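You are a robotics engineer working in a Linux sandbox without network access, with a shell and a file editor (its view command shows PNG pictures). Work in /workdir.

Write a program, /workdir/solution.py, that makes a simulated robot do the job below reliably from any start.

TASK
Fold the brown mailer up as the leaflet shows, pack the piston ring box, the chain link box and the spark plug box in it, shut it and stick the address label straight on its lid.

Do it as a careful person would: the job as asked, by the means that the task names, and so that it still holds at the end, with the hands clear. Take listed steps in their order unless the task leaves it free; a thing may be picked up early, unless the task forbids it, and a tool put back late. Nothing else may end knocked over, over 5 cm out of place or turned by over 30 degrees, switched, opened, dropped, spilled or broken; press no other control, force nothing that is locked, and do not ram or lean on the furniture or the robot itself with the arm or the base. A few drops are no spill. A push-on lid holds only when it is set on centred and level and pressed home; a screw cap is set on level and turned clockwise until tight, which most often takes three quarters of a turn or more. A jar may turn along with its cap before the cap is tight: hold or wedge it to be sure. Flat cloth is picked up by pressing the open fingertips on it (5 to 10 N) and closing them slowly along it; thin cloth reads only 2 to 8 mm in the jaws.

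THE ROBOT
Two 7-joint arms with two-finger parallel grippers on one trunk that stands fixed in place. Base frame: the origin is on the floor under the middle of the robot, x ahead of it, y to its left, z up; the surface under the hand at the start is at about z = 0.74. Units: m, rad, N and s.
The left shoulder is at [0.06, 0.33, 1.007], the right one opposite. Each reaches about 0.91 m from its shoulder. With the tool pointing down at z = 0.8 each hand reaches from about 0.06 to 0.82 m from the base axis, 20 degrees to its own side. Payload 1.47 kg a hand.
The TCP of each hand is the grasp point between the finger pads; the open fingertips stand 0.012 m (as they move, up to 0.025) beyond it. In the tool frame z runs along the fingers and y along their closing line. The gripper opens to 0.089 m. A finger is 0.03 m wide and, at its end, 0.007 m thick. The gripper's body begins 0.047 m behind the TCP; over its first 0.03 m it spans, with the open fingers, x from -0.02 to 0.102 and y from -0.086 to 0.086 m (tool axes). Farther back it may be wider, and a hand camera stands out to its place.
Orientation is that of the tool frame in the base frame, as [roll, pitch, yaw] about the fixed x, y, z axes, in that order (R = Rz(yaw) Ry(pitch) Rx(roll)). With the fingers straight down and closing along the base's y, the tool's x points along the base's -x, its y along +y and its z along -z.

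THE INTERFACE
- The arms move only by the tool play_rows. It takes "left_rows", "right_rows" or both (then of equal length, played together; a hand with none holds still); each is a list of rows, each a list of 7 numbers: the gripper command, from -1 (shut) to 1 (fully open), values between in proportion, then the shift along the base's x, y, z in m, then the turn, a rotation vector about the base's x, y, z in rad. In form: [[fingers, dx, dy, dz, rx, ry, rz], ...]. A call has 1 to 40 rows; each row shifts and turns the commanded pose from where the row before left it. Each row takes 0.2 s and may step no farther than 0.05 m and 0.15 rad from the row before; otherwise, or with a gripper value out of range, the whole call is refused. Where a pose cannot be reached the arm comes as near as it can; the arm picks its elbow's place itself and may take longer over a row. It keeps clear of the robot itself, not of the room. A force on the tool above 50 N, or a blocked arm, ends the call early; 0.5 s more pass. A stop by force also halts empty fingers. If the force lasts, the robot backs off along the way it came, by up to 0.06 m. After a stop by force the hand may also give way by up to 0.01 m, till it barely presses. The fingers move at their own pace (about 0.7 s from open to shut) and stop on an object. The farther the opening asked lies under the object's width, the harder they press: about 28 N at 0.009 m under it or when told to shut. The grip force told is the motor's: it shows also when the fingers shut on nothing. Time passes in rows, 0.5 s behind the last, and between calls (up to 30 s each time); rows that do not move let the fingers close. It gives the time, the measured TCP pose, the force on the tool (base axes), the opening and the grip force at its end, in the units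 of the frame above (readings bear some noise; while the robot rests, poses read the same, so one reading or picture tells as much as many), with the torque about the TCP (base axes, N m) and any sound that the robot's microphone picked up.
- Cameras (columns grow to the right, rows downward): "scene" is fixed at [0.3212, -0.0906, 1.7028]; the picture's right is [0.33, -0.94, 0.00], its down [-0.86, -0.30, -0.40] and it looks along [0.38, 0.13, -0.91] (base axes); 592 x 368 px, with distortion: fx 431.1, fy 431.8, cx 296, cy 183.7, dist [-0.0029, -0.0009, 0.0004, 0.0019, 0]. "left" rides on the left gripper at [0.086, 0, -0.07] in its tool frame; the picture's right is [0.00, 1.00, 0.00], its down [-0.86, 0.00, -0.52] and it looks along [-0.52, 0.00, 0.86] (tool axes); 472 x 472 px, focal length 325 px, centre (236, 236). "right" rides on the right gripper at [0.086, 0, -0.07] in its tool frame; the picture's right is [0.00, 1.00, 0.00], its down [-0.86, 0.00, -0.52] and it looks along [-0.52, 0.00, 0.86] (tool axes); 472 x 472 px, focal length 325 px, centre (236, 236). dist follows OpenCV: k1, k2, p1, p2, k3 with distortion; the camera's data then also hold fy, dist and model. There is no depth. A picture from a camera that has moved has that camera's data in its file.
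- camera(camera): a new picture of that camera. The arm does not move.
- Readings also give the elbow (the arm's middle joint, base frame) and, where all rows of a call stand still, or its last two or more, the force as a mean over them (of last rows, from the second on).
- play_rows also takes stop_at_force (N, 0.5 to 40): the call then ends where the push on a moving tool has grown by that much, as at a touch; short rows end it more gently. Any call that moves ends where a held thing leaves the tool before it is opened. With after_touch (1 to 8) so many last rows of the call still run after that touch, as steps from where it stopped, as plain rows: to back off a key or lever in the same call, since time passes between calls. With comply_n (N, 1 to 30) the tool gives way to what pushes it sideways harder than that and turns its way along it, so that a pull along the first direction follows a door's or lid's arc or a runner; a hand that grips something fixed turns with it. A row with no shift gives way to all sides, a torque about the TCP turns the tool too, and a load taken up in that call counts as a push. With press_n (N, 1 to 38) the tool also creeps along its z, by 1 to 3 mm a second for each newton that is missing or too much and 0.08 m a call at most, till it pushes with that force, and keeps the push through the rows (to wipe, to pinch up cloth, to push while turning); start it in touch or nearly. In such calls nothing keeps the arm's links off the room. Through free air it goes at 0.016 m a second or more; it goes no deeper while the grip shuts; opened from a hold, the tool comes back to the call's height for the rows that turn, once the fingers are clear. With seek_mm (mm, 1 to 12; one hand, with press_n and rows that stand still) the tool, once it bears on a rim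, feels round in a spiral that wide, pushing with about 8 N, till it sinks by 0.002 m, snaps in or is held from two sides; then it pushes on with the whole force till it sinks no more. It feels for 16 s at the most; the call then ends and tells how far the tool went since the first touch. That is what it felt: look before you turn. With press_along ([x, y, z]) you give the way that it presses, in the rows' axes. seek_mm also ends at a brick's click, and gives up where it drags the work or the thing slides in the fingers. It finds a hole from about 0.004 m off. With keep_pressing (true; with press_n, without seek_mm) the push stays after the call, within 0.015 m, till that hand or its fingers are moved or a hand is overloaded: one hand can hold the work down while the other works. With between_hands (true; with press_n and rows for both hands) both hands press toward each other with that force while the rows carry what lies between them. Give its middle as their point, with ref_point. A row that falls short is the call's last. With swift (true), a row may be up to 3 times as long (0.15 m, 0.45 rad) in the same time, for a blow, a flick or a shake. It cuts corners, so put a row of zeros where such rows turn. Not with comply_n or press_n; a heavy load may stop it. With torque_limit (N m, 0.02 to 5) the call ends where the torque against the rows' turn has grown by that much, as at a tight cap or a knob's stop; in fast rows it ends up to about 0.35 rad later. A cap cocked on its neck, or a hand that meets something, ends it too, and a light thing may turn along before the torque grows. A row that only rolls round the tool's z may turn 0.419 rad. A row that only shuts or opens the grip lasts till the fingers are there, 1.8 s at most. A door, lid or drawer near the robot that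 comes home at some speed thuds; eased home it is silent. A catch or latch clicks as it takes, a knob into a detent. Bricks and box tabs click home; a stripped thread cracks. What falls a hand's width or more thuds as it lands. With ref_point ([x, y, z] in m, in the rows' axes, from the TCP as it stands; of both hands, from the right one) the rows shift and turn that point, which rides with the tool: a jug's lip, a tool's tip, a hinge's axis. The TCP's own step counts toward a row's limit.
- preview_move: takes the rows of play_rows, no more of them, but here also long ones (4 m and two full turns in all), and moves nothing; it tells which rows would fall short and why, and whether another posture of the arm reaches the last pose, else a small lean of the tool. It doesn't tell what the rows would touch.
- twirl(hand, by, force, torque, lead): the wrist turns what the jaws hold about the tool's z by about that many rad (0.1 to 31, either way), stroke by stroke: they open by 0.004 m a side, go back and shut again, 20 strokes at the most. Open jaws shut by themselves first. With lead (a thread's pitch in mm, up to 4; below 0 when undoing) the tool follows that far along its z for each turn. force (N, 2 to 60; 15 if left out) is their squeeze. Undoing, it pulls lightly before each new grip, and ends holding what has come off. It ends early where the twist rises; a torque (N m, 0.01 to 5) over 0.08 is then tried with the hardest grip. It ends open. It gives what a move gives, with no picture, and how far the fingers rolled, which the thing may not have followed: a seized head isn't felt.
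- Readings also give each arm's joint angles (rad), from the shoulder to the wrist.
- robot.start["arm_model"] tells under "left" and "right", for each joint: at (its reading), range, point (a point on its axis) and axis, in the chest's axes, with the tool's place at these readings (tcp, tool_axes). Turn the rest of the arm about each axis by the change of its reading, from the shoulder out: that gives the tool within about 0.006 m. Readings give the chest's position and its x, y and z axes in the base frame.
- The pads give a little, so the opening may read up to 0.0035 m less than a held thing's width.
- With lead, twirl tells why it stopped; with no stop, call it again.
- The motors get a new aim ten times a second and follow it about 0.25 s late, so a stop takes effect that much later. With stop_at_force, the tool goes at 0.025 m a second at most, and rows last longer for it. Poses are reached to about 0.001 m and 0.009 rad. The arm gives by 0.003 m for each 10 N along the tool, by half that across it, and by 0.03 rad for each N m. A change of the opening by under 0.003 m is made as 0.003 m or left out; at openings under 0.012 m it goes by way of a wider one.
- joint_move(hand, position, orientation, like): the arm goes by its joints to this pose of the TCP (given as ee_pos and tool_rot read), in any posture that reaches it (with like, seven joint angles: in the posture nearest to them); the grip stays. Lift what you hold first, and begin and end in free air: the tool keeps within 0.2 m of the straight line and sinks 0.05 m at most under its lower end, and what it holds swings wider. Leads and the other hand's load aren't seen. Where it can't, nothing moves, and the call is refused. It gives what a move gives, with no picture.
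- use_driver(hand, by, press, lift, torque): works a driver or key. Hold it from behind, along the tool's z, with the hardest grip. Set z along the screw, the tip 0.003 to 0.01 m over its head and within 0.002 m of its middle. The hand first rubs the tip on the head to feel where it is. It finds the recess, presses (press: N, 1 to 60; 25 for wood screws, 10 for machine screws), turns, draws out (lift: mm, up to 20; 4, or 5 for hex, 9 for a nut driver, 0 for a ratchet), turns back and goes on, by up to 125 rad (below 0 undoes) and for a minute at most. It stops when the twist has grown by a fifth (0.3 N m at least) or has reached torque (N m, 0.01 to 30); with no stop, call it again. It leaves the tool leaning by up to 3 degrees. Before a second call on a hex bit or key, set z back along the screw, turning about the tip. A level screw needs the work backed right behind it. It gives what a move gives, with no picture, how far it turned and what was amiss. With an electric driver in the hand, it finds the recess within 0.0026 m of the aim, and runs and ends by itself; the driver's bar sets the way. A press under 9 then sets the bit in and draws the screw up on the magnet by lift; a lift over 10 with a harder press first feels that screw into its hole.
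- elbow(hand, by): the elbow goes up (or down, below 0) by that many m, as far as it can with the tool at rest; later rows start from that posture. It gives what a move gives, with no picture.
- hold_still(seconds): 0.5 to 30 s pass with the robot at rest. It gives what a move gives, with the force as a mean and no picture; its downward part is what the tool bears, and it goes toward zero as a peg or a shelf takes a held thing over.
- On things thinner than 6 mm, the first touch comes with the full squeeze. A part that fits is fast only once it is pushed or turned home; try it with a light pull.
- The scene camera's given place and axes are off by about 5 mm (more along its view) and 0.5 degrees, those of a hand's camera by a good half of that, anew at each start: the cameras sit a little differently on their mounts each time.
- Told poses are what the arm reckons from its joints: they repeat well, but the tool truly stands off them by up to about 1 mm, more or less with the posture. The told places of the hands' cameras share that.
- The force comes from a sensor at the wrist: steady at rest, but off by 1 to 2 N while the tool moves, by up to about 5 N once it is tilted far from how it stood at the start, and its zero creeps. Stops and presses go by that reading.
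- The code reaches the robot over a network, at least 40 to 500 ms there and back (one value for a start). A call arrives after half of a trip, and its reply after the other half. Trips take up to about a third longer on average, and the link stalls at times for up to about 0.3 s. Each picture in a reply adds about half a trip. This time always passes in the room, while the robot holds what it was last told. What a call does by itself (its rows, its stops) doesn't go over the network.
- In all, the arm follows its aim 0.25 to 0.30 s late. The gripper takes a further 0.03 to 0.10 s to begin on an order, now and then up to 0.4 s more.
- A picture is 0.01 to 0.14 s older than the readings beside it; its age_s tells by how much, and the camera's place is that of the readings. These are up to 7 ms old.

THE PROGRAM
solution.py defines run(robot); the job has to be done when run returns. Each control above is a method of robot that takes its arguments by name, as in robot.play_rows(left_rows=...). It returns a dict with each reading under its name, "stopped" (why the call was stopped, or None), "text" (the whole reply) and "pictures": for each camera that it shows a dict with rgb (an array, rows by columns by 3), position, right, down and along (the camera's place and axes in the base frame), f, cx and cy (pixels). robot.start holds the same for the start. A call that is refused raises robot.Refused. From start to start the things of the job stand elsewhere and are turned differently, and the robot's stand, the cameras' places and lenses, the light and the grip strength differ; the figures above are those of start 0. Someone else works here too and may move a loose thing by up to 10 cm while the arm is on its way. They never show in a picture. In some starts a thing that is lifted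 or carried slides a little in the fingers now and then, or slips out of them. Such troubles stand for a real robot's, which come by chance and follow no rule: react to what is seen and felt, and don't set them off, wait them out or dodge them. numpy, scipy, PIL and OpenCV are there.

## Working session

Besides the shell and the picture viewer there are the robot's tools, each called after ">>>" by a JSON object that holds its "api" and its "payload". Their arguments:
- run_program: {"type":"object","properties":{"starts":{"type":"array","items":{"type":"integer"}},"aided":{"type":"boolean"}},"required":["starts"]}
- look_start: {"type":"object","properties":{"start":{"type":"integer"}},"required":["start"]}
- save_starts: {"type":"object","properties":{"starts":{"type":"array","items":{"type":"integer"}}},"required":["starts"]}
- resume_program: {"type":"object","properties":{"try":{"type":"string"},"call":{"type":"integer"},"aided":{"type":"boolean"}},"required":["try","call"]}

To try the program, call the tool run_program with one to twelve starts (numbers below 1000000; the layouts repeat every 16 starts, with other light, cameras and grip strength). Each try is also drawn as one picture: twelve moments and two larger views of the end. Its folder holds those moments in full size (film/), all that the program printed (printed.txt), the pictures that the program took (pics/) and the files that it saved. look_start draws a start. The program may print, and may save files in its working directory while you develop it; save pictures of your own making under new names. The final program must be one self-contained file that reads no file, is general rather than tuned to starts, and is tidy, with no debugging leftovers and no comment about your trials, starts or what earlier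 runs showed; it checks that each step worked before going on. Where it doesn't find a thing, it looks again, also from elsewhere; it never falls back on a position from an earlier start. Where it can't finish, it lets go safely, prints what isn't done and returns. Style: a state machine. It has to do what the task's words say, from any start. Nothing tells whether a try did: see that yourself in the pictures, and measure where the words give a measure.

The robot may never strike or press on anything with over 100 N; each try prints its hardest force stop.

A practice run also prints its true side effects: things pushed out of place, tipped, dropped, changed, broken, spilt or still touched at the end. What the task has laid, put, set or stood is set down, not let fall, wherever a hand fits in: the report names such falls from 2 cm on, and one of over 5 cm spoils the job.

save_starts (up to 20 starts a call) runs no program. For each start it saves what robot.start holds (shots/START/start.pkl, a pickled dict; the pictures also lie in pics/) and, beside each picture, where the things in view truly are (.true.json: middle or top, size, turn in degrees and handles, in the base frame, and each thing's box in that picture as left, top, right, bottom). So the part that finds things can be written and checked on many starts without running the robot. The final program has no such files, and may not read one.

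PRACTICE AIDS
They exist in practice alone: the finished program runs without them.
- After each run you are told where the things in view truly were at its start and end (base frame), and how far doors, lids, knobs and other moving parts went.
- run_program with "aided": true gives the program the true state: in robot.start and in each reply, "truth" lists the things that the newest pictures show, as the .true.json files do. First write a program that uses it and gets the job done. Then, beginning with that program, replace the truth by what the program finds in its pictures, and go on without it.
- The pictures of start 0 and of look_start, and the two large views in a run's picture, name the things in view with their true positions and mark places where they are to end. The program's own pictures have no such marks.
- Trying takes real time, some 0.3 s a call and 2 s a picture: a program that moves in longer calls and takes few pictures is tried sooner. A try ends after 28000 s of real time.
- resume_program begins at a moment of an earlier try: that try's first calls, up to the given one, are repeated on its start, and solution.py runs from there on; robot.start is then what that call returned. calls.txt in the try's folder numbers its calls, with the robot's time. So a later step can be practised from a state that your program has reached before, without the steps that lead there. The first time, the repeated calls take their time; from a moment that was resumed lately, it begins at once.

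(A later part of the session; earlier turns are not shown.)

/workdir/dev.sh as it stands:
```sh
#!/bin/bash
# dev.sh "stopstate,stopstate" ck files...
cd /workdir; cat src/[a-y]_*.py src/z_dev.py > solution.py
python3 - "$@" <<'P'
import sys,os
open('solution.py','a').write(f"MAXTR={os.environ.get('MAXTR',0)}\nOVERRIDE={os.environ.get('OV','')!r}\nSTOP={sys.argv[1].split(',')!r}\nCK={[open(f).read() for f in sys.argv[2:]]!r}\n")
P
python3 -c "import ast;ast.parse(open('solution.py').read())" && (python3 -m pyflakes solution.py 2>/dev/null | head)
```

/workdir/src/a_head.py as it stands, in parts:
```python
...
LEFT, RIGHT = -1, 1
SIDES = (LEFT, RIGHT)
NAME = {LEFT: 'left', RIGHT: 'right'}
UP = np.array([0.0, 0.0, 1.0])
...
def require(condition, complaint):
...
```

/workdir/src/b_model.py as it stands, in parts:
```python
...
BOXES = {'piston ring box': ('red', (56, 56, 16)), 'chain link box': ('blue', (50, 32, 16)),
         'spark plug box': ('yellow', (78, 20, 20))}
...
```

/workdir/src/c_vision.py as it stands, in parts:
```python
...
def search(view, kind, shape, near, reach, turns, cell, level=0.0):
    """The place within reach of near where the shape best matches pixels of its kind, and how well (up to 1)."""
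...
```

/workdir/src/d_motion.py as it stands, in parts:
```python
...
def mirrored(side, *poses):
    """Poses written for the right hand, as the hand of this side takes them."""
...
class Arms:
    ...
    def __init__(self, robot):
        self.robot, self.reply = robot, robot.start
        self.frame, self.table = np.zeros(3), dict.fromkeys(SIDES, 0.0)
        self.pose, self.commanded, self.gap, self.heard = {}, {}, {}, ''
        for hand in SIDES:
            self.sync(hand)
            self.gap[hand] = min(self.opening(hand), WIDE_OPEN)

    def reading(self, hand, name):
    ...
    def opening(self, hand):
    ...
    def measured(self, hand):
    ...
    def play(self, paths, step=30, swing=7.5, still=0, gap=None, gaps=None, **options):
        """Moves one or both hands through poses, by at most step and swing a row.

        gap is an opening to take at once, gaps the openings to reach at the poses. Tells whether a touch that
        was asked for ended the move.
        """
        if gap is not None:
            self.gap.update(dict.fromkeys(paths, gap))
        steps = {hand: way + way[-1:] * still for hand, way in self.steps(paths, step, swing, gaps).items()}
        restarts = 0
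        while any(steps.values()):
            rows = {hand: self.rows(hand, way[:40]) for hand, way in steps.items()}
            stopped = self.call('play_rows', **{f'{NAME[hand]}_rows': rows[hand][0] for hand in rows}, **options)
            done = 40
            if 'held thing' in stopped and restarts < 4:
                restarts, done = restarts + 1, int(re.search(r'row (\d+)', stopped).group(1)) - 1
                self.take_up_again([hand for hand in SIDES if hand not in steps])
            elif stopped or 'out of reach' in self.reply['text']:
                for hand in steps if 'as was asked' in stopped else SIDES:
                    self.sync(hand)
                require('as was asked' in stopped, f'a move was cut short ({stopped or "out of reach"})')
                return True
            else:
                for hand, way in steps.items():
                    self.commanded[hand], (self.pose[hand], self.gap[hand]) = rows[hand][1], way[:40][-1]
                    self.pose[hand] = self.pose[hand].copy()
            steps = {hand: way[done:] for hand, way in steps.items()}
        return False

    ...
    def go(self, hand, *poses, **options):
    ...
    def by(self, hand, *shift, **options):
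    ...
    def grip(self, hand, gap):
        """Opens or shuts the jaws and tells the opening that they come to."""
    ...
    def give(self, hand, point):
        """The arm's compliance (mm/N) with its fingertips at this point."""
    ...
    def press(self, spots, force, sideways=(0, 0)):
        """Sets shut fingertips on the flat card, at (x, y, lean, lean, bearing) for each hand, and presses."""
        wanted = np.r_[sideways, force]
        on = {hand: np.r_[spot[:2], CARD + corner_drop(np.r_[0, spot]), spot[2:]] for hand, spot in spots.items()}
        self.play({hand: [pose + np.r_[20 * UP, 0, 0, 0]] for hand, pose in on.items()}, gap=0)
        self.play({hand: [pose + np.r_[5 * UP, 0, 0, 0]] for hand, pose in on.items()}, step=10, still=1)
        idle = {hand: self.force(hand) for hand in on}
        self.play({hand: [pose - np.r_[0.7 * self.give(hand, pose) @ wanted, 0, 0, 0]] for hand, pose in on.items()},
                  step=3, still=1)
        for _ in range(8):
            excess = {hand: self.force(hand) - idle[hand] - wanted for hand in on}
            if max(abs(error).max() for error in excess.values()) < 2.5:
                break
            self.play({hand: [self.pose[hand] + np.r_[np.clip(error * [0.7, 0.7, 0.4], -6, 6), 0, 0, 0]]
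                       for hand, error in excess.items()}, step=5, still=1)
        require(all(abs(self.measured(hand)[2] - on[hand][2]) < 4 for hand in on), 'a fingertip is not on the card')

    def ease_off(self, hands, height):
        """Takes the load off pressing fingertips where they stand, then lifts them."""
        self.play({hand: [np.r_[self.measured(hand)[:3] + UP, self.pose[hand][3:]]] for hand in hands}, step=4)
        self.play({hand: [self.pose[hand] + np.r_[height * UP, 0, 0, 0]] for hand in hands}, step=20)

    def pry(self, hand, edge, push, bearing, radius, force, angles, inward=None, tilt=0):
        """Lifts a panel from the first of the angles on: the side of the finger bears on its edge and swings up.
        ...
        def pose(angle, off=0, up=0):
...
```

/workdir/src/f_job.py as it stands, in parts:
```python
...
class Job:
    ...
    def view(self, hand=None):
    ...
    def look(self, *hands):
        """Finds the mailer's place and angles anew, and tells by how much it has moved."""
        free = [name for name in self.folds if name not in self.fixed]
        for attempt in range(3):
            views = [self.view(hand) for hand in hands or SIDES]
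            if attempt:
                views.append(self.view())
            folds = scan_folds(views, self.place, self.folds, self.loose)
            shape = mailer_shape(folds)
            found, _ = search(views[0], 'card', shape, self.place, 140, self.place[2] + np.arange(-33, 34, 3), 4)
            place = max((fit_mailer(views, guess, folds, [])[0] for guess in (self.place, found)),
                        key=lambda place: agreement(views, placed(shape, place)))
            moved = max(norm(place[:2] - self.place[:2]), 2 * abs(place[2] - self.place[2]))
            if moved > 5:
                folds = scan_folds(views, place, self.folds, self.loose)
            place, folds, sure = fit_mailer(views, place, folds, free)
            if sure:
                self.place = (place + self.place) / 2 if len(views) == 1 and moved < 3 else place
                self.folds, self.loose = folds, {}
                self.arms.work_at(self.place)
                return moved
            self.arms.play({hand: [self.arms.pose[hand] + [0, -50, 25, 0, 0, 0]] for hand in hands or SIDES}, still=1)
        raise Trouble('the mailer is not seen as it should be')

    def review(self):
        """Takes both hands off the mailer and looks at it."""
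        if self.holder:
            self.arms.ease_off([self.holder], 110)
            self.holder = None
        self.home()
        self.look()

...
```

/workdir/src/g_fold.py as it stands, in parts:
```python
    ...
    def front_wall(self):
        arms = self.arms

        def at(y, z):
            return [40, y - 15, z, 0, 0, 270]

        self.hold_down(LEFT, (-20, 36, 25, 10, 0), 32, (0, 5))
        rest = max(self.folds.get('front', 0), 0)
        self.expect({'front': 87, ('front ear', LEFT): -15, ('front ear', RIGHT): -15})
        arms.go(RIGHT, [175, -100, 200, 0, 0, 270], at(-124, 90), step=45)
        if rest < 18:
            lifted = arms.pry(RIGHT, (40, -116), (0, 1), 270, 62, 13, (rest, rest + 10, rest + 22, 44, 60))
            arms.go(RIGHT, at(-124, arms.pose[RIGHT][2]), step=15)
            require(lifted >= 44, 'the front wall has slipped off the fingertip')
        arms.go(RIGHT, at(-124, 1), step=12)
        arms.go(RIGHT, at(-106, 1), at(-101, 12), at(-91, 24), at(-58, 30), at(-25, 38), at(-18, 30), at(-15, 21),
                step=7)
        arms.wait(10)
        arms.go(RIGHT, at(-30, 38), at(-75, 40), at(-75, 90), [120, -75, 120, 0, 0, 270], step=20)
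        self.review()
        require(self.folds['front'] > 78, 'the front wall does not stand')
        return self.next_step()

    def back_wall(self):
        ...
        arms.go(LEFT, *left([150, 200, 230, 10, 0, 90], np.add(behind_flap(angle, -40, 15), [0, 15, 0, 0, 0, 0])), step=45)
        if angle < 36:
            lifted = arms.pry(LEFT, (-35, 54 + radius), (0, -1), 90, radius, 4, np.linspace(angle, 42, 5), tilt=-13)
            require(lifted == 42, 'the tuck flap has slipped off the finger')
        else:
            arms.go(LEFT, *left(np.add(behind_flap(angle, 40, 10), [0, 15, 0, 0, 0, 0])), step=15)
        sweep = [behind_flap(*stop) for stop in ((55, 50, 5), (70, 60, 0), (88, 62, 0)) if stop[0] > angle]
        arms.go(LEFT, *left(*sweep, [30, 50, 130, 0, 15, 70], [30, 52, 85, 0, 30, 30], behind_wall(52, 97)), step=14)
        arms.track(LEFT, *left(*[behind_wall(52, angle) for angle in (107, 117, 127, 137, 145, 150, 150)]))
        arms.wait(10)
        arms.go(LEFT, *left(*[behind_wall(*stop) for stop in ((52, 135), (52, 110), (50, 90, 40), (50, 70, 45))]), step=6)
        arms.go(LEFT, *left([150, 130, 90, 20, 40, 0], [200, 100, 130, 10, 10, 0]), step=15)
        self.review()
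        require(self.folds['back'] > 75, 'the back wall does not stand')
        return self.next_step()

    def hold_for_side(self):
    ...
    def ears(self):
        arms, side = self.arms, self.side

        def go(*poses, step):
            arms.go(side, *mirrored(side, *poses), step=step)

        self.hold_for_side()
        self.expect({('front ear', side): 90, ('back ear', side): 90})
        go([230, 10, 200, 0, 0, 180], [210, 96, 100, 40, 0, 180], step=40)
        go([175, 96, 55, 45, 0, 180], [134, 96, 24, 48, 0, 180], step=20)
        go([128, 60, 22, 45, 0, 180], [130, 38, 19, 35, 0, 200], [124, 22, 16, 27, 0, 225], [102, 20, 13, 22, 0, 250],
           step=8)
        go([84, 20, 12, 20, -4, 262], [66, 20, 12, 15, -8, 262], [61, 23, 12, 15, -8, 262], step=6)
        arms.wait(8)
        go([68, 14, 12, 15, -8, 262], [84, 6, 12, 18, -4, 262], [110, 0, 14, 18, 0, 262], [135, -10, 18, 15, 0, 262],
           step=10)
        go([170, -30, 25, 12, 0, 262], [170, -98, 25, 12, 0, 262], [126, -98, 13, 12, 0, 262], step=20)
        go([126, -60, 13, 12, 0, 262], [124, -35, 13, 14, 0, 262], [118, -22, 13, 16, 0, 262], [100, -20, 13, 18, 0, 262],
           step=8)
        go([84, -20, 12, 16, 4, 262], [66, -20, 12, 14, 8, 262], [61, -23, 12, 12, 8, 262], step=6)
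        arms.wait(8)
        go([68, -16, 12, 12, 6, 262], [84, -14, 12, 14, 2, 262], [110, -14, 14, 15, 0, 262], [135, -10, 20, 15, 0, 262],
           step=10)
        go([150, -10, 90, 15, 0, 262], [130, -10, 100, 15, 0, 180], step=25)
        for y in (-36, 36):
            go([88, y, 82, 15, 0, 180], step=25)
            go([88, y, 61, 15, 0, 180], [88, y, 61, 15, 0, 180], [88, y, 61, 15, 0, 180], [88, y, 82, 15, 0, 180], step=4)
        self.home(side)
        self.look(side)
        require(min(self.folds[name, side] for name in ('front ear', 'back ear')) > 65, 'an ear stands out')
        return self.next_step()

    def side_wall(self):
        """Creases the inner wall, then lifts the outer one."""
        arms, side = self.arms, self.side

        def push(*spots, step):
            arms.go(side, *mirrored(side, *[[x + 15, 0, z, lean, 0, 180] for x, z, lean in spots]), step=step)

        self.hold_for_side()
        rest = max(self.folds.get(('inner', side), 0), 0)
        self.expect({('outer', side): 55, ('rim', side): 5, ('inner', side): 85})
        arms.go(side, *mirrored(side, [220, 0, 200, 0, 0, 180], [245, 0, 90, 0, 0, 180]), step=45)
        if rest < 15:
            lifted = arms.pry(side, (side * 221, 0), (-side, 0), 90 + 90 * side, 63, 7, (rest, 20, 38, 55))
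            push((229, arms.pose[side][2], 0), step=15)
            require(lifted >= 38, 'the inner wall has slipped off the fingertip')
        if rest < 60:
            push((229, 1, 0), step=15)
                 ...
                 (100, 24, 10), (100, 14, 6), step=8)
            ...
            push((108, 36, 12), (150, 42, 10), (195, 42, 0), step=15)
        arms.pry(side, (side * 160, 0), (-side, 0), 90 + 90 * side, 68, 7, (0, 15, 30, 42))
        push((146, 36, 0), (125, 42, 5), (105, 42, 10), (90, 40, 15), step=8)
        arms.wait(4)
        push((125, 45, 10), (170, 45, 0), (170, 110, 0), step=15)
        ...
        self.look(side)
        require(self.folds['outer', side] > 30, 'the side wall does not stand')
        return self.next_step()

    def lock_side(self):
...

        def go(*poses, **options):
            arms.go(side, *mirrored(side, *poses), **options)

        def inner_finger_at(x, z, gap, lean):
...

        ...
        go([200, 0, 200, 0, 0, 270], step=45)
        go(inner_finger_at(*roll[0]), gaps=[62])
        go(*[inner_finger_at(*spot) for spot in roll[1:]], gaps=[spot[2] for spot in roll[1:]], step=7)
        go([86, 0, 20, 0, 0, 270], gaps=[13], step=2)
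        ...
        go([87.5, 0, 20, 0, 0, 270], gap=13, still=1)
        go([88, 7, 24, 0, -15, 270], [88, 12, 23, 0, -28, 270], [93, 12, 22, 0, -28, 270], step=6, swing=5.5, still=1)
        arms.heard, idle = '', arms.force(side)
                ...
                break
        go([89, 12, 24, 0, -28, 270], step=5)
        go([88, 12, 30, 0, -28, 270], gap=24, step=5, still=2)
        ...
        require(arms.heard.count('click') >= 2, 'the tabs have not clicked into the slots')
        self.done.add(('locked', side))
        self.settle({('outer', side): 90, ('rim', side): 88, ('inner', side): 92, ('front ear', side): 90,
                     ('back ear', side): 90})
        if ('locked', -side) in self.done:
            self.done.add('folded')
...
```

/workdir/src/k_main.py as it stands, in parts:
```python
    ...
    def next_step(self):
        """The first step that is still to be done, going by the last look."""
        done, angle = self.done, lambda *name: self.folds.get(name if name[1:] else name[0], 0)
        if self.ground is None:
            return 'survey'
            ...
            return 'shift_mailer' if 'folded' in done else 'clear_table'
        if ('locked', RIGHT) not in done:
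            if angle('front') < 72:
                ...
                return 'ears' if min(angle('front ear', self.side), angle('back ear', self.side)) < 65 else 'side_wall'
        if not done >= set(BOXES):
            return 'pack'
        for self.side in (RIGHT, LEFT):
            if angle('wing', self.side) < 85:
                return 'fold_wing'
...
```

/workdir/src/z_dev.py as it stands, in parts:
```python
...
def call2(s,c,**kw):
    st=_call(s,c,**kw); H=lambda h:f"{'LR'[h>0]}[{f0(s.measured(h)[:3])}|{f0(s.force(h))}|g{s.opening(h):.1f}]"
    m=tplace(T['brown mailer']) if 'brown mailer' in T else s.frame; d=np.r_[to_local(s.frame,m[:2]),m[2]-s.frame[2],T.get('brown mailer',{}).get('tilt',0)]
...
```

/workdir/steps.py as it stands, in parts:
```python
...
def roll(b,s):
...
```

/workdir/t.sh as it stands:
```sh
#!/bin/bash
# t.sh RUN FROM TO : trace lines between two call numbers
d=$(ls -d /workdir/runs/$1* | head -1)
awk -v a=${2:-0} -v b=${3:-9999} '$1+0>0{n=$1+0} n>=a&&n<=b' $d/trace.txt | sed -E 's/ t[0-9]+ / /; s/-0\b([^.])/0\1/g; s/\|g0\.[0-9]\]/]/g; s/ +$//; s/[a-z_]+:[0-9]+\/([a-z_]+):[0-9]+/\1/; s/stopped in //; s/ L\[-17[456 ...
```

```bash
cd /workdir
python3 - <<'P'
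def edit(f,*pairs):
    s=open(f).read()
    for a,b in zip(pairs[::2],pairs[1::2]):
        assert a in s,(f,a)
        s=s.replace(a,b)
    open(f,'w').write(s)
open('/workdir/ed.py','w').write('''def edit(f,*pairs):
    f='/workdir/src/'+f; s=open(f).read()
    for a,b in zip(pairs[::2],pairs[1::2]):
        if isinstance(a,tuple):
            i=s.index(a[0]); j=s.index(a[1],i) if a[1] else len(s); s=s[:i]+b+s[j:]
        else:
            assert s.count(a)==1,(f,s.count(a),a)
            s=s.replace(a,b)
    open(f,'w').write(s)
''')
P
python3 - <<'P'
import sys; sys.path.insert(0,'/workdir')
from ed import edit
edit('d_motion.py',
'''            if 'held thing' in stopped and restarts < 4:
                restarts, done = restarts + 1, int(re.search(r'row (\\d+)', stopped).group(1)) - 1
''','''            jolt = 'passed its limit' in stopped and any(f'{NAME[hand]} hand' in stopped for hand in self.pressing)
            if ('held thing' in stopped or jolt) and restarts < 4:
                restarts, done = restarts + 1, int(re.search(r'row (\\d+)', stopped).group(1)) - 1
''',
'''        self.pose, self.commanded, self.gap, self.heard = {}, {}, {}, \'\'
''','''        self.pose, self.commanded, self.gap, self.pressing, self.heard = {}, {}, {}, set(), \'\'
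''',
'''        require(all(abs(self.measured(hand)[2] - on[hand][2]) < 4 for hand in on), 'a fingertip is not on the card')
''','''        require(all(abs(self.measured(hand)[2] - on[hand][2]) < 4 for hand in on), 'a fingertip is not on the card')
        self.pressing = set(on)
''',
'''        self.play({hand: [np.r_[self.measured(hand)[:3] + UP,''','''        self.pressing = set()
        self.play({hand: [np.r_[self.measured(hand)[:3] + UP,''')
edit('k_main.py',"        self.holder = None\n","        self.holder, arms.pressing = None, set()\n",
('''        done, angle = self.done''','''        if self.ground is None'''),'''        done = self.done
''',
('''        if ('locked', RIGHT) not in done:''','''        if not done >= set(BOXES)'''),'''        for step in ('front_wall', 'back_wall'):
            if step not in done:
                return step
        for self.side in (RIGHT, LEFT):
            for step in ('ears', 'side_wall', 'lock_side'):
                if (step, self.side) not in done:
                    return step
''',
"angle('wing', self.side) < 85","self.folds.get(('wing', self.side), 0) < 85")
edit('f_job.py',
'''            views = [self.view(hand) for hand in hands or SIDES]
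            if attempt:
''','''            views = []
            for shift in (-80, 160, -80) if self.loose or attempt else (0,):
                if shift:
                    self.arms.play({hand: [self.arms.pose[hand] + [0, shift, 0, 0, 0, 0]] for hand in hands}, step=45, still=1)
                if len(views) < 2 * len(hands):
                    views += [self.view(hand) for hand in hands]
            if attempt:
''',
'''        free = [name for name in self.folds if name not in self.fixed]
        for attempt in range(3):''','''        hands, free = hands or SIDES, [name for name in self.folds if name not in self.fixed]
        for attempt in range(2):''',
'''            self.arms.play({hand: [self.arms.pose[hand] + [0, -50, 25, 0, 0, 0]] for hand in hands or SIDES}, still=1)
''','')
edit('g_fold.py',
"""'the front wall does not stand')
""","""'the front wall does not stand')
        self.done.add('front_wall')
""",
"""'the back wall does not stand')
""","""'the back wall does not stand')
        self.done.add('back_wall')
""",
"""'an ear stands out')
""","""'an ear stands out')
        self.done.add(('ears', side))
""",
"""'the side wall does not stand')
""","""'the side wall does not stand')
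        self.done.add(('side_wall', side))
""",
"self.done.add(('locked', side))","self.done.add(('lock_side', side))","if ('locked', -side) in","if ('lock_side', -side) in",
"(107, 117, 127, 137, 145, 150, 150)","(107, 117, 127, 137, 143, 146)",
'''        go([175, 96, 55, 45, 0, 180], [134, 96, 24, 48, 0, 180], step=20)
        go([128, 60, 22, 45, 0, 180], [130, 38, 19, 35, 0, 200], [124, 22, 16, 27, 0, 225], [102, 20, 13, 22, 0, 250],
           step=8)
''','''        go([175, 100, 50, 45, 0, 180], [127, 100, 16, 46, 3, 180], step=20)
        go([134, 78, 16, 45, 6, 180], [138, 58, 16, 43, 8, 180], [134, 38, 15, 35, 8, 200], [124, 22, 14, 27, 4, 225],
           [102, 20, 13, 22, 0, 250], step=8)
''',
'''            go([88, y, 61, 15, 0, 180], [88, y, 61, 15, 0, 180], [88, y, 61, 15, 0, 180], [88, y, 82, 15, 0, 180], step=4)
''','''            go([88, y, 58, 15, 0, 180], step=4, still=5)
            go([88, y, 82, 15, 0, 180], step=12)
''',
'''        def go(*poses, step):
            arms.go(side, *mirrored(side, *poses), step=step)
''','''        def go(*poses, **options):
            arms.go(side, *mirrored(side, *poses), **options)
''',
'''        arms.pry(side, (side * 160, 0), (-side, 0), 90 + 90 * side, 68, 7, (0, 15, 30, 42))
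        push((146, 36, 0), (125, 42, 5), (105, 42, 10), (90, 40, 15), step=8)
''','''        if standing < 10:
            arms.pry(side, (side * 161, 0), (-side, 0), 90 + 90 * side, 70, 7, (0, 15, 30, 46))
            push((172, arms.pose[side][2], 0), step=10)
        arms.pry(side, (side * 161, 0), (-side, 0), 90 + 90 * side, 70, 6, (np.clip(standing, 16, 32), 36, 54))
        push((120, 40, 5), (105, 42, 10), (91, 40, 15), step=8)
''',
'''        rest = max(self.folds.get(('inner', side), 0), 0)
''','''        rest, standing = (max(self.folds.get((name, side), 0), 0) for name in ('inner', 'outer'))
''',
('''        go([88, 7, 24, 0, -15, 270]''','''        go([89, 12, 24, 0, -28'''),'''        go([88, 7, 24, 0, -15, 270], [88, 12, 23, 0, -28, 270], step=6, swing=5.5)
        go([88.5, 12, 22, 0, -28, 270], gap=GAP, still=4)
        start, arms.heard = arms.measured(side), ''
        for force in (0, 6, 12, 17, 22, 27, 32, 32):
            wanted = np.array([-side * BIAS, 0, force])
            miss = arms.force(side) - idle - wanted
            arms.by(side, *np.clip(arms.give(side, start) @ miss, -6, 6), step=3, still=2)
            if arms.heard.count('click') >= 2:
                break
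        arms.go(side, np.r_[arms.measured(side)[:3], arms.pose[side][3:]], step=4)
        arms.grip(side, 15)
''',
'''        go(inner_finger_at(*roll[0]), gaps=[62])
''','''        go(inner_finger_at(*roll[0]), gaps=[62], still=1)
        idle = arms.force(side)
''')
edit('z_dev.py',"|g{s.opening(h):.1f}]","|g{s.opening(h):.1f}{'/%.0f'%s.reading(h,'finger_force') if 1<s.opening(h) and s.reading(h,'finger_force')>2 else ''}]")
P
OV="globals().update(GAP=10.5,BIAS=4); j.done|={'front_wall','back_wall'}|{(a,b) for a in ('ears','side_wall') for b in SIDES}|{('lock_side',1)}" ./dev.sh pack runs/086_start0/ck_0298_lock_side.b64
```

```text
(no output)
```

>>> {"api": "resume_program", "payload": {"try": "086_start0", "call": 298, "aided": true}}

```text
start 0: the program ran to its end; ended at 760 s after 21 calls; force stops 5, the hardest at 62 N; side effects: parcel front is still touched; picture: runs/087_start0/film.png
truly, at the start (base frame, m): brown mailer middle [0.573, 0.088, 0.741], turned -115.0 degrees; piston ring box middle [0.814, 0.246, 0.748], turned -128.0 degrees; brown mailer inside top [0.576, 0.086, 0.743], turned -115.0 degrees; chain link box middle [0.562, 0.331, 0.748], turned 168.0 degrees; spark plug box middle [0.79, 0.338, 0.75], turned 3.0 degrees; address label middle [0.71, -0.266, 0.815], turned -100.0 degrees; new cylinder barrel middle [0.54, 0.478, 0.778], turned -90.0 degrees; new cylinder head middle [0.667, 0.478, 0.766], turned -90.0 degrees; brown mailer left front ear middle [0.543, 0.224, 0.741], turned to -0.0 degrees (shut 90.0, open 0.0); new camshaft middle [0.53, 0.626, 0.768], turned -90.0 degrees; brown mailer right inner wall middle [0.492, -0.086, 0.741], turned to 0.0 degrees (shut 90.0, open 0.0); brown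 mailer left inner wall middle [0.653, 0.261, 0.741], turned to 0.0 degrees (shut 90.0, open 0.0); brown mailer right wall top middle [0.506, -0.055, 0.741], turned to 0.0 degrees (shut 90.0, open 0.0); brown mailer left wall top middle [0.639, 0.23, 0.741], turned to 0.0 degrees (shut 90.0, open 0.0); brown mailer right outer wall middle [0.521, -0.024, 0.741], turned to -0.0 degrees (shut 90.0, open 0.0); brown mailer left outer wall middle [0.624, 0.199, 0.741], turned to -0.0 degrees (shut 90.0, open 0.0)
truly, at the end (base frame, m): brown mailer middle [0.576, -0.148, 0.789], turned -5.0 degrees; piston ring box middle [0.814, 0.246, 0.748], turned -128.0 degrees; chain link box middle [0.562, 0.331, 0.748], turned 168.0 degrees; spark plug box middle [0.79, 0.338, 0.75], turned 3.0 degrees; address label middle [0.71, -0.266, 0.815], turned -100.0 degrees; brown mailer left lid wing middle [0.486, 0.002, 0.772], turned to 0.1 degrees (shut 90.0, open 0.0); brown mailer left back ear middle [0.471, -0.074, 0.759], turned to -21.9 degrees (shut 90.0, open 0.0); brown mailer lid middle [0.588, -0.008, 0.765], turned to -37.4 degrees (shut 90.0, open 0.0); brown mailer back wall middle [0.58, -0.087, 0.761], turned to 79.1 degrees (shut 90.0, open 0.0); brown mailer left outer wall middle [0.455, -0.137, 0.797], turned to -0.2 degrees (shut 90.0, open 0.0); brown mailer tuck flap middle [0.595, 0.071, 0.75], turned to 0.6 degrees (shut 90.0, open 0.0); brown mailer left front ear middle [0.469, -0.153, 0.864], turned to -13.2 degrees (shut 90.0, open 0.0); brown mailer left wall top middle [0.42, -0.133, 0.799], turned to -0.1 degrees (shut 90.0, open 0.0); brown mailer front wall middle [0.579, -0.159, 0.854], turned to 84.0 degrees (shut 90.0, open 0.0); brown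 mailer left inner wall middle [0.386, -0.13, 0.801], turned to 0.0 degrees (shut 90.0, open 0.0); brown mailer right back ear middle [0.668, -0.108, 0.776], turned to 89.3 degrees (shut 90.0, open 0.0)
truly, parts that move: brown mailer left front ear turns from 90 (shut) to 0 (open) degrees: -0 at the start, -29.3 to -0 on the way, -13.2 at the end; brown mailer right inner wall turns from 90 (shut) to 0 (open) degrees: 0 at the start, 0 to 154.5 on the way, 91.4 at the end; brown mailer left inner wall turns from 90 (shut) to 0 (open) degrees: 0 at the start, 0 to 0.2 on the way, 0 at the end; brown mailer right wall top turns from 90 (shut) to 0 (open) degrees: 0 at the start, -14.1 to 15.9 on the way, 2.5 at the end; brown mailer left wall top turns from 90 (shut) to 0 (open) degrees: 0 at the start, -0.2 to 0 on the way, -0.1 at the end; brown mailer right outer wall turns from 90 (shut) to 0 (open) degrees: -0 at the start, -0 to 92.5 on the way, 53.2 at the end; brown mailer left outer wall turns from 90 (shut) to 0 (open) degrees: -0 at the start, -0.3 to 1 on the way, -0.2 at the end; brown mailer back wall turns from 90 (shut) to 0 (open) degrees: -0 at the start, -0 to 155.2 on the way, 79.1 at the end
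lock_side@319:the tabs have not clicked into the slots; END; recover; 319
```

```bash
cd /workdir && ./t.sh 087 | sed -E 's/L\[-3[4-8] -[3-6] [45]\|/L[/; s/R\[3[4-8] -[2-6] [45]\|/R[/'
```

```text
STATE lock_side 298 -1
299 lock_side:1312 L[-204 9 218|0 0 0] R[20 5 63|0 0 0] M 81 36 59 0 BA=88 FR=84 LI=-30 Lba=-29 Lfr=-13 Lin=91 Rba=89 Rfr=90 Rin=100 Rou=90 Rri=80
300 lock_side:1313 L[-166 9 113|0 -1 0|g62.4] R[20 5 63|0 0 0] M 81 36 59 0
301 lock_side:1315 L[-83 9 38|0 0 0|g30.4] R[20 5 63|0 0 0] M 154 76 86 53 BA=79 LI=-38 Lba=-22 Lin=0
302 lock_side:1316 L[-90 9 38|0 0 0|g12.8] R[20 5 63|0 0 0] M 154 76 86 53
303 lock_side:1317 L[-92 9 38|0 0 0] R[20 5 63|0 0 0] M 154 76 86 53
304 lock_side:1318 L[-92 9 38|0 0 0|g12.8] R[20 5 63|0 0 0] M 154 76 86 53
305 lock_side:1319 L[-93 21 42|1 0 0|g12.8] R[20 5 63|0 0 1] M 154 76 86 53
306 lock_side:1320 L[-93 21 41|1 -1 0|g10.9] R[20 5 63|0 0 1] M 154 76 86 53
307 lock_side:1325 L[-95 21 41|1 -1 0|g10.9] R[20 5 63|0 0 1] M 154 76 86 53
308 lock_side:1325 L[-98 20 37|1 0 1|g10.9] R[20 5 63|0 0 1] M 154 76 86 53
309 lock_side:1325 L[-102 16 31|1 -1 0|g10.9] R[20 5 63|0 0 1] M 154 76 86 53
310 lock_side:1325 L[-107 12 25|1 -1 1|g10.9] R[20 5 63|0 0 1] M 154 76 86 53
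311 lock_side:1325 L[-111 6 19|1 -1 0|g10.9] R[20 5 63|0 0 1] M 154 76 86 53
312 lock_side:1325 L[-118 0 13|1 0 0|g10.9] R[20 5 63|0 0 1] M 154 76 86 53
313 lock_side:1325 L[-124 -6 8|2 1 3|g10.9] R[20 5 63|0 0 1] M 154 76 86 53
314 lock_side:1325 L[-127 -8 8|3 2 13|g10.4] R[20 5 63|0 0 1] M 154 76 86 53
315 lock_side:1328 L[-132 0 27|1 -1 0|g9.9] R[20 5 63|0 0 0] M 154 76 86 53
316 grip L[-131 1 27|1 -1 0|g15.2] R[20 5 63|0 0 1] M 154 76 86 53
317 lock_side:1330 L[-93 21 43|1 -1 0|g15.2] R[20 5 63|0 0 1] M 154 76 86 53
318 lock_side:1331 L[-92 21 49|1 -1 0|g24.0] R[20 5 63|0 0 1] M 154 76 86 53
319 lock_side:1332 L[-93 9 109|1 0 0|g24.0] R[20 5 63|0 0 0] M 154 76 86 53
TROUBLE the tabs have not clicked into the slots
END recover 319
```

```bash
cd /workdir; wc -l src/*; cat dev.sh t.sh ed.py; cat src/a_head.py src/b_model.py
```

```text
   69 src/a_head.py
   75 src/b_model.py
  253 src/c_vision.py
  310 src/d_motion.py
   71 src/e_plan.py
  369 src/f_job.py
  195 src/g_fold.py
   42 src/h_pack.py
  110 src/i_shut.py
   94 src/j_label.py
   85 src/k_main.py
   72 src/z_dev.py
 1745 total
#!/bin/bash
# dev.sh "stopstate,stopstate" ck files...
cd /workdir; cat src/[a-y]_*.py src/z_dev.py > solution.py
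python3 - "$@" <<'P'
import sys,os
open('solution.py','a').write(f"MAXTR={os.environ.get('MAXTR',0)}\nOVERRIDE={os.environ.get('OV','')!r}\nSTOP={sys.argv[1].split(',')!r}\nCK={[open(f).read() for f in sys.argv[2:]]!r}\n")
P
python3 -c "import ast;ast.parse(open('solution.py').read())" && (python3 -m pyflakes solution.py 2>/dev/null | head)
#!/bin/bash
# t.sh RUN FROM TO : trace lines between two call numbers
d=$(ls -d /workdir/runs/$1* | head -1)
awk -v a=${2:-0} -v b=${3:-9999} '$1+0>0{n=$1+0} n>=a&&n<=b' $d/trace.txt | sed -E 's/ t[0-9]+ / /; s/-0\b([^.])/0\1/g; s/\|g0\.[0-9]\]/]/g; s/ +$//; s/[a-z_]+:[0-9]+\/([a-z_]+):[0-9]+/\1/; s/stopped in //; s/ L\[-17[456] (9|1[012]) 2(49|50|51)\|[^]]*\]//; s/ R\[17[456] (9|1[012]) 2(49|50|51)\|[^]]*\]//' | cut -c1-${W:-170}
def edit(f,*pairs):
    f='/workdir/src/'+f; s=open(f).read()
    for a,b in zip(pairs[::2],pairs[1::2]):
        if isinstance(a,tuple):
            i=s.index(a[0]); j=s.index(a[1],i) if a[1] else len(s); s=s[:i]+b+s[j:]
        else:
            assert s.count(a)==1,(f,s.count(a),a)
            s=s.replace(a,b)
    open(f,'w').write(s)
"""Folds the mailer, packs the three boxes, shuts it and sticks the address label on its lid.

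Lengths are in mm and angles in degrees. The world frame lies on the table top under the robot's middle:
x to the robot's right, y ahead, z up. A place is (x, y, turn). A hand's pose is
(x, y, z of the shut fingertips, lean of the wrist toward x, toward y, bearing of the hand's camera).
"""
import re
from collections import Counter

import cv2
import numpy as np
from scipy import ndimage
from scipy.optimize import least_squares
from scipy.spatial.transform import Rotation

LEFT, RIGHT = -1, 1
SIDES = (LEFT, RIGHT)
NAME = {LEFT: 'left', RIGHT: 'right'}
UP = np.array([0.0, 0.0, 1.0])
BASE_TO_WORLD = np.array([[0.0, -1, 0], [1, 0, 0], [0, 0, 1]])
TABLE_HEIGHT = 740.0


class Trouble(Exception):
    """A step did not go as it should."""


def require(condition, complaint):
    if not condition:
        raise Trouble(complaint)


def sin(angle):
    return np.sin(np.radians(angle))


def cos(angle):
    return np.cos(np.radians(angle))


def norm(vector):
    return np.linalg.norm(vector, axis=-1)


def wrap(angle, period=360):
    return (angle + period / 2) % period - period / 2


def turned(*vector):
    """The matrix of a rotation vector."""
    return cv2.Rodrigues(np.radians(np.array(vector, float)))[0]


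def to_world(place, points):
    """Points (x, y) or (x, y, z) of a thing at this place, in the world frame."""
    points = np.array(points, float)
    points[..., :2] = points[..., :2] @ turned(0, 0, place[2])[:2, :2].T + place[:2]
    return points


def to_local(place, points):
    points = np.array(points, float)
    points[..., :2] = (points[..., :2] - place[:2]) @ turned(0, 0, place[2])[:2, :2]
    return points


def from_base(position):
    return BASE_TO_WORLD @ np.array(position) * 1000 - TABLE_HEIGHT * UP


# Shapes: every thing is a list of convex solids, each given by its corners.

CARD = 3.0
BOXES = {'piston ring box': ('red', (56, 56, 16)), 'chain link box': ('blue', (50, 32, 16)),
         'spark plug box': ('yellow', (78, 20, 20))}
LABEL_SIZE = (90, 70)
FEEDER_HEIGHT = 75.0


def both_halves(outline):
    return outline + [(-x, y) for x, y in reversed(outline)]


def rectangle(x0, x1, y0, y1):
    return [(x0, y0), (x1, y0), (x1, y1), (x0, y1)]


def prism(outline, low, high):
    return np.array([(x, y, z) for z in (low, high) for x, y in outline], float)


def mailer_panels():
    """name: (the panel it hangs on, a point on its crease, the way from the crease outward, its outlines)."""
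    tuck = [(75, 221.6)] + [(55 + 20 * cos(a), 257.7 + 20 * sin(a)) for a in (0, 30, 60, 90)]
    panels = {
        'base': (None, None, None, [rectangle(-91, 91, -54, 54)]),
        'front': ('base', (0, -54), (0, -1), [rectangle(-87.5, 87.5, -116.5, -54)]),
        'back': ('base', (0, 54), (0, 1), [rectangle(-87.5, 87.5, 54, 117.2)]),
        'lid': ('back', (0, 117.2), (0, 1), [rectangle(-79.5, 79.5, 117.2, 221.6)]),
        'tuck': ('lid', (0, 221.6), (0, 1), [both_halves(tuck)]),
    }
    right_half = {
        'front ear': ('front', 87.5, [[(87.5, -56.5), (132.5, -56.5), (136.8, -60), (136.8, -99), (112, -113),
                                       (87.5, -114.5)]]),
        'back ear': ('back', 87.5, [[(87.5, 57), (132.5, 57), (136.8, 60.5), (136.8, 99), (112, 113), (87.5, 115)]]),
        'wing': ('lid', 79.5, [[(79.5, 118.5), (90, 120.5), (105, 129.5), (120, 144.5), (133.2, 164), (133.2, 195.5),
                                (79.5, 215)]]),
        'outer': ('base', 91, [rectangle(91, 154, -55, 55)]),
        'rim': ('outer', 154, [rectangle(154, 160.7, -53, 53)]),
        'inner': ('rim', 160.7, [[(160.7, -51), (221.2, -48.2), (221.2, 48.2), (160.7, 51)],
                                 rectangle(221, 223.6, 19, 38), rectangle(221, 223.6, -38, -19)]),
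    }
    for side in SIDES:
        for name, (parent, x, outlines) in right_half.items():
            panels[name, side] = ((parent, side) if parent in right_half else parent, (side * x, 0), (side, 0),
                                  [[(side * px, py) for px, py in outline] for outline in outlines])
    return {name: (*rest, [prism(outline, 0, CARD) for outline in outlines])
            for name, (*rest, outlines) in panels.items()}


PANELS = mailer_panels()


def mailer_shape(folds):
    """The mailer with its creases at these angles; those left out lie flat."""
    moves, solids = {}, []
    for name, (parent, crease, outward, flat) in PANELS.items():
        turn, shift = moves.get(parent, (np.eye(3), np.zeros(3)))
        if folds.get(name):
            fold, crease = turned(outward[1] * folds[name], -outward[0] * folds[name], 0), np.r_[crease, CARD / 2]
            turn, shift = turn @ fold, shift + turn @ (crease - fold @ crease)
        moves[name] = turn, shift
        solids += [solid @ turn.T + shift for solid in flat]
    return solids


def block(size, foot=0.0):
    return [prism(rectangle(-size[0] / 2, size[0] / 2, -size[1] / 2, size[1] / 2), foot, foot + size[2])]


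def placed(shape, place):
    corners = to_world(place, np.vstack(shape))
    return np.split(corners, np.cumsum([len(solid) for solid in shape])[:-1])
```

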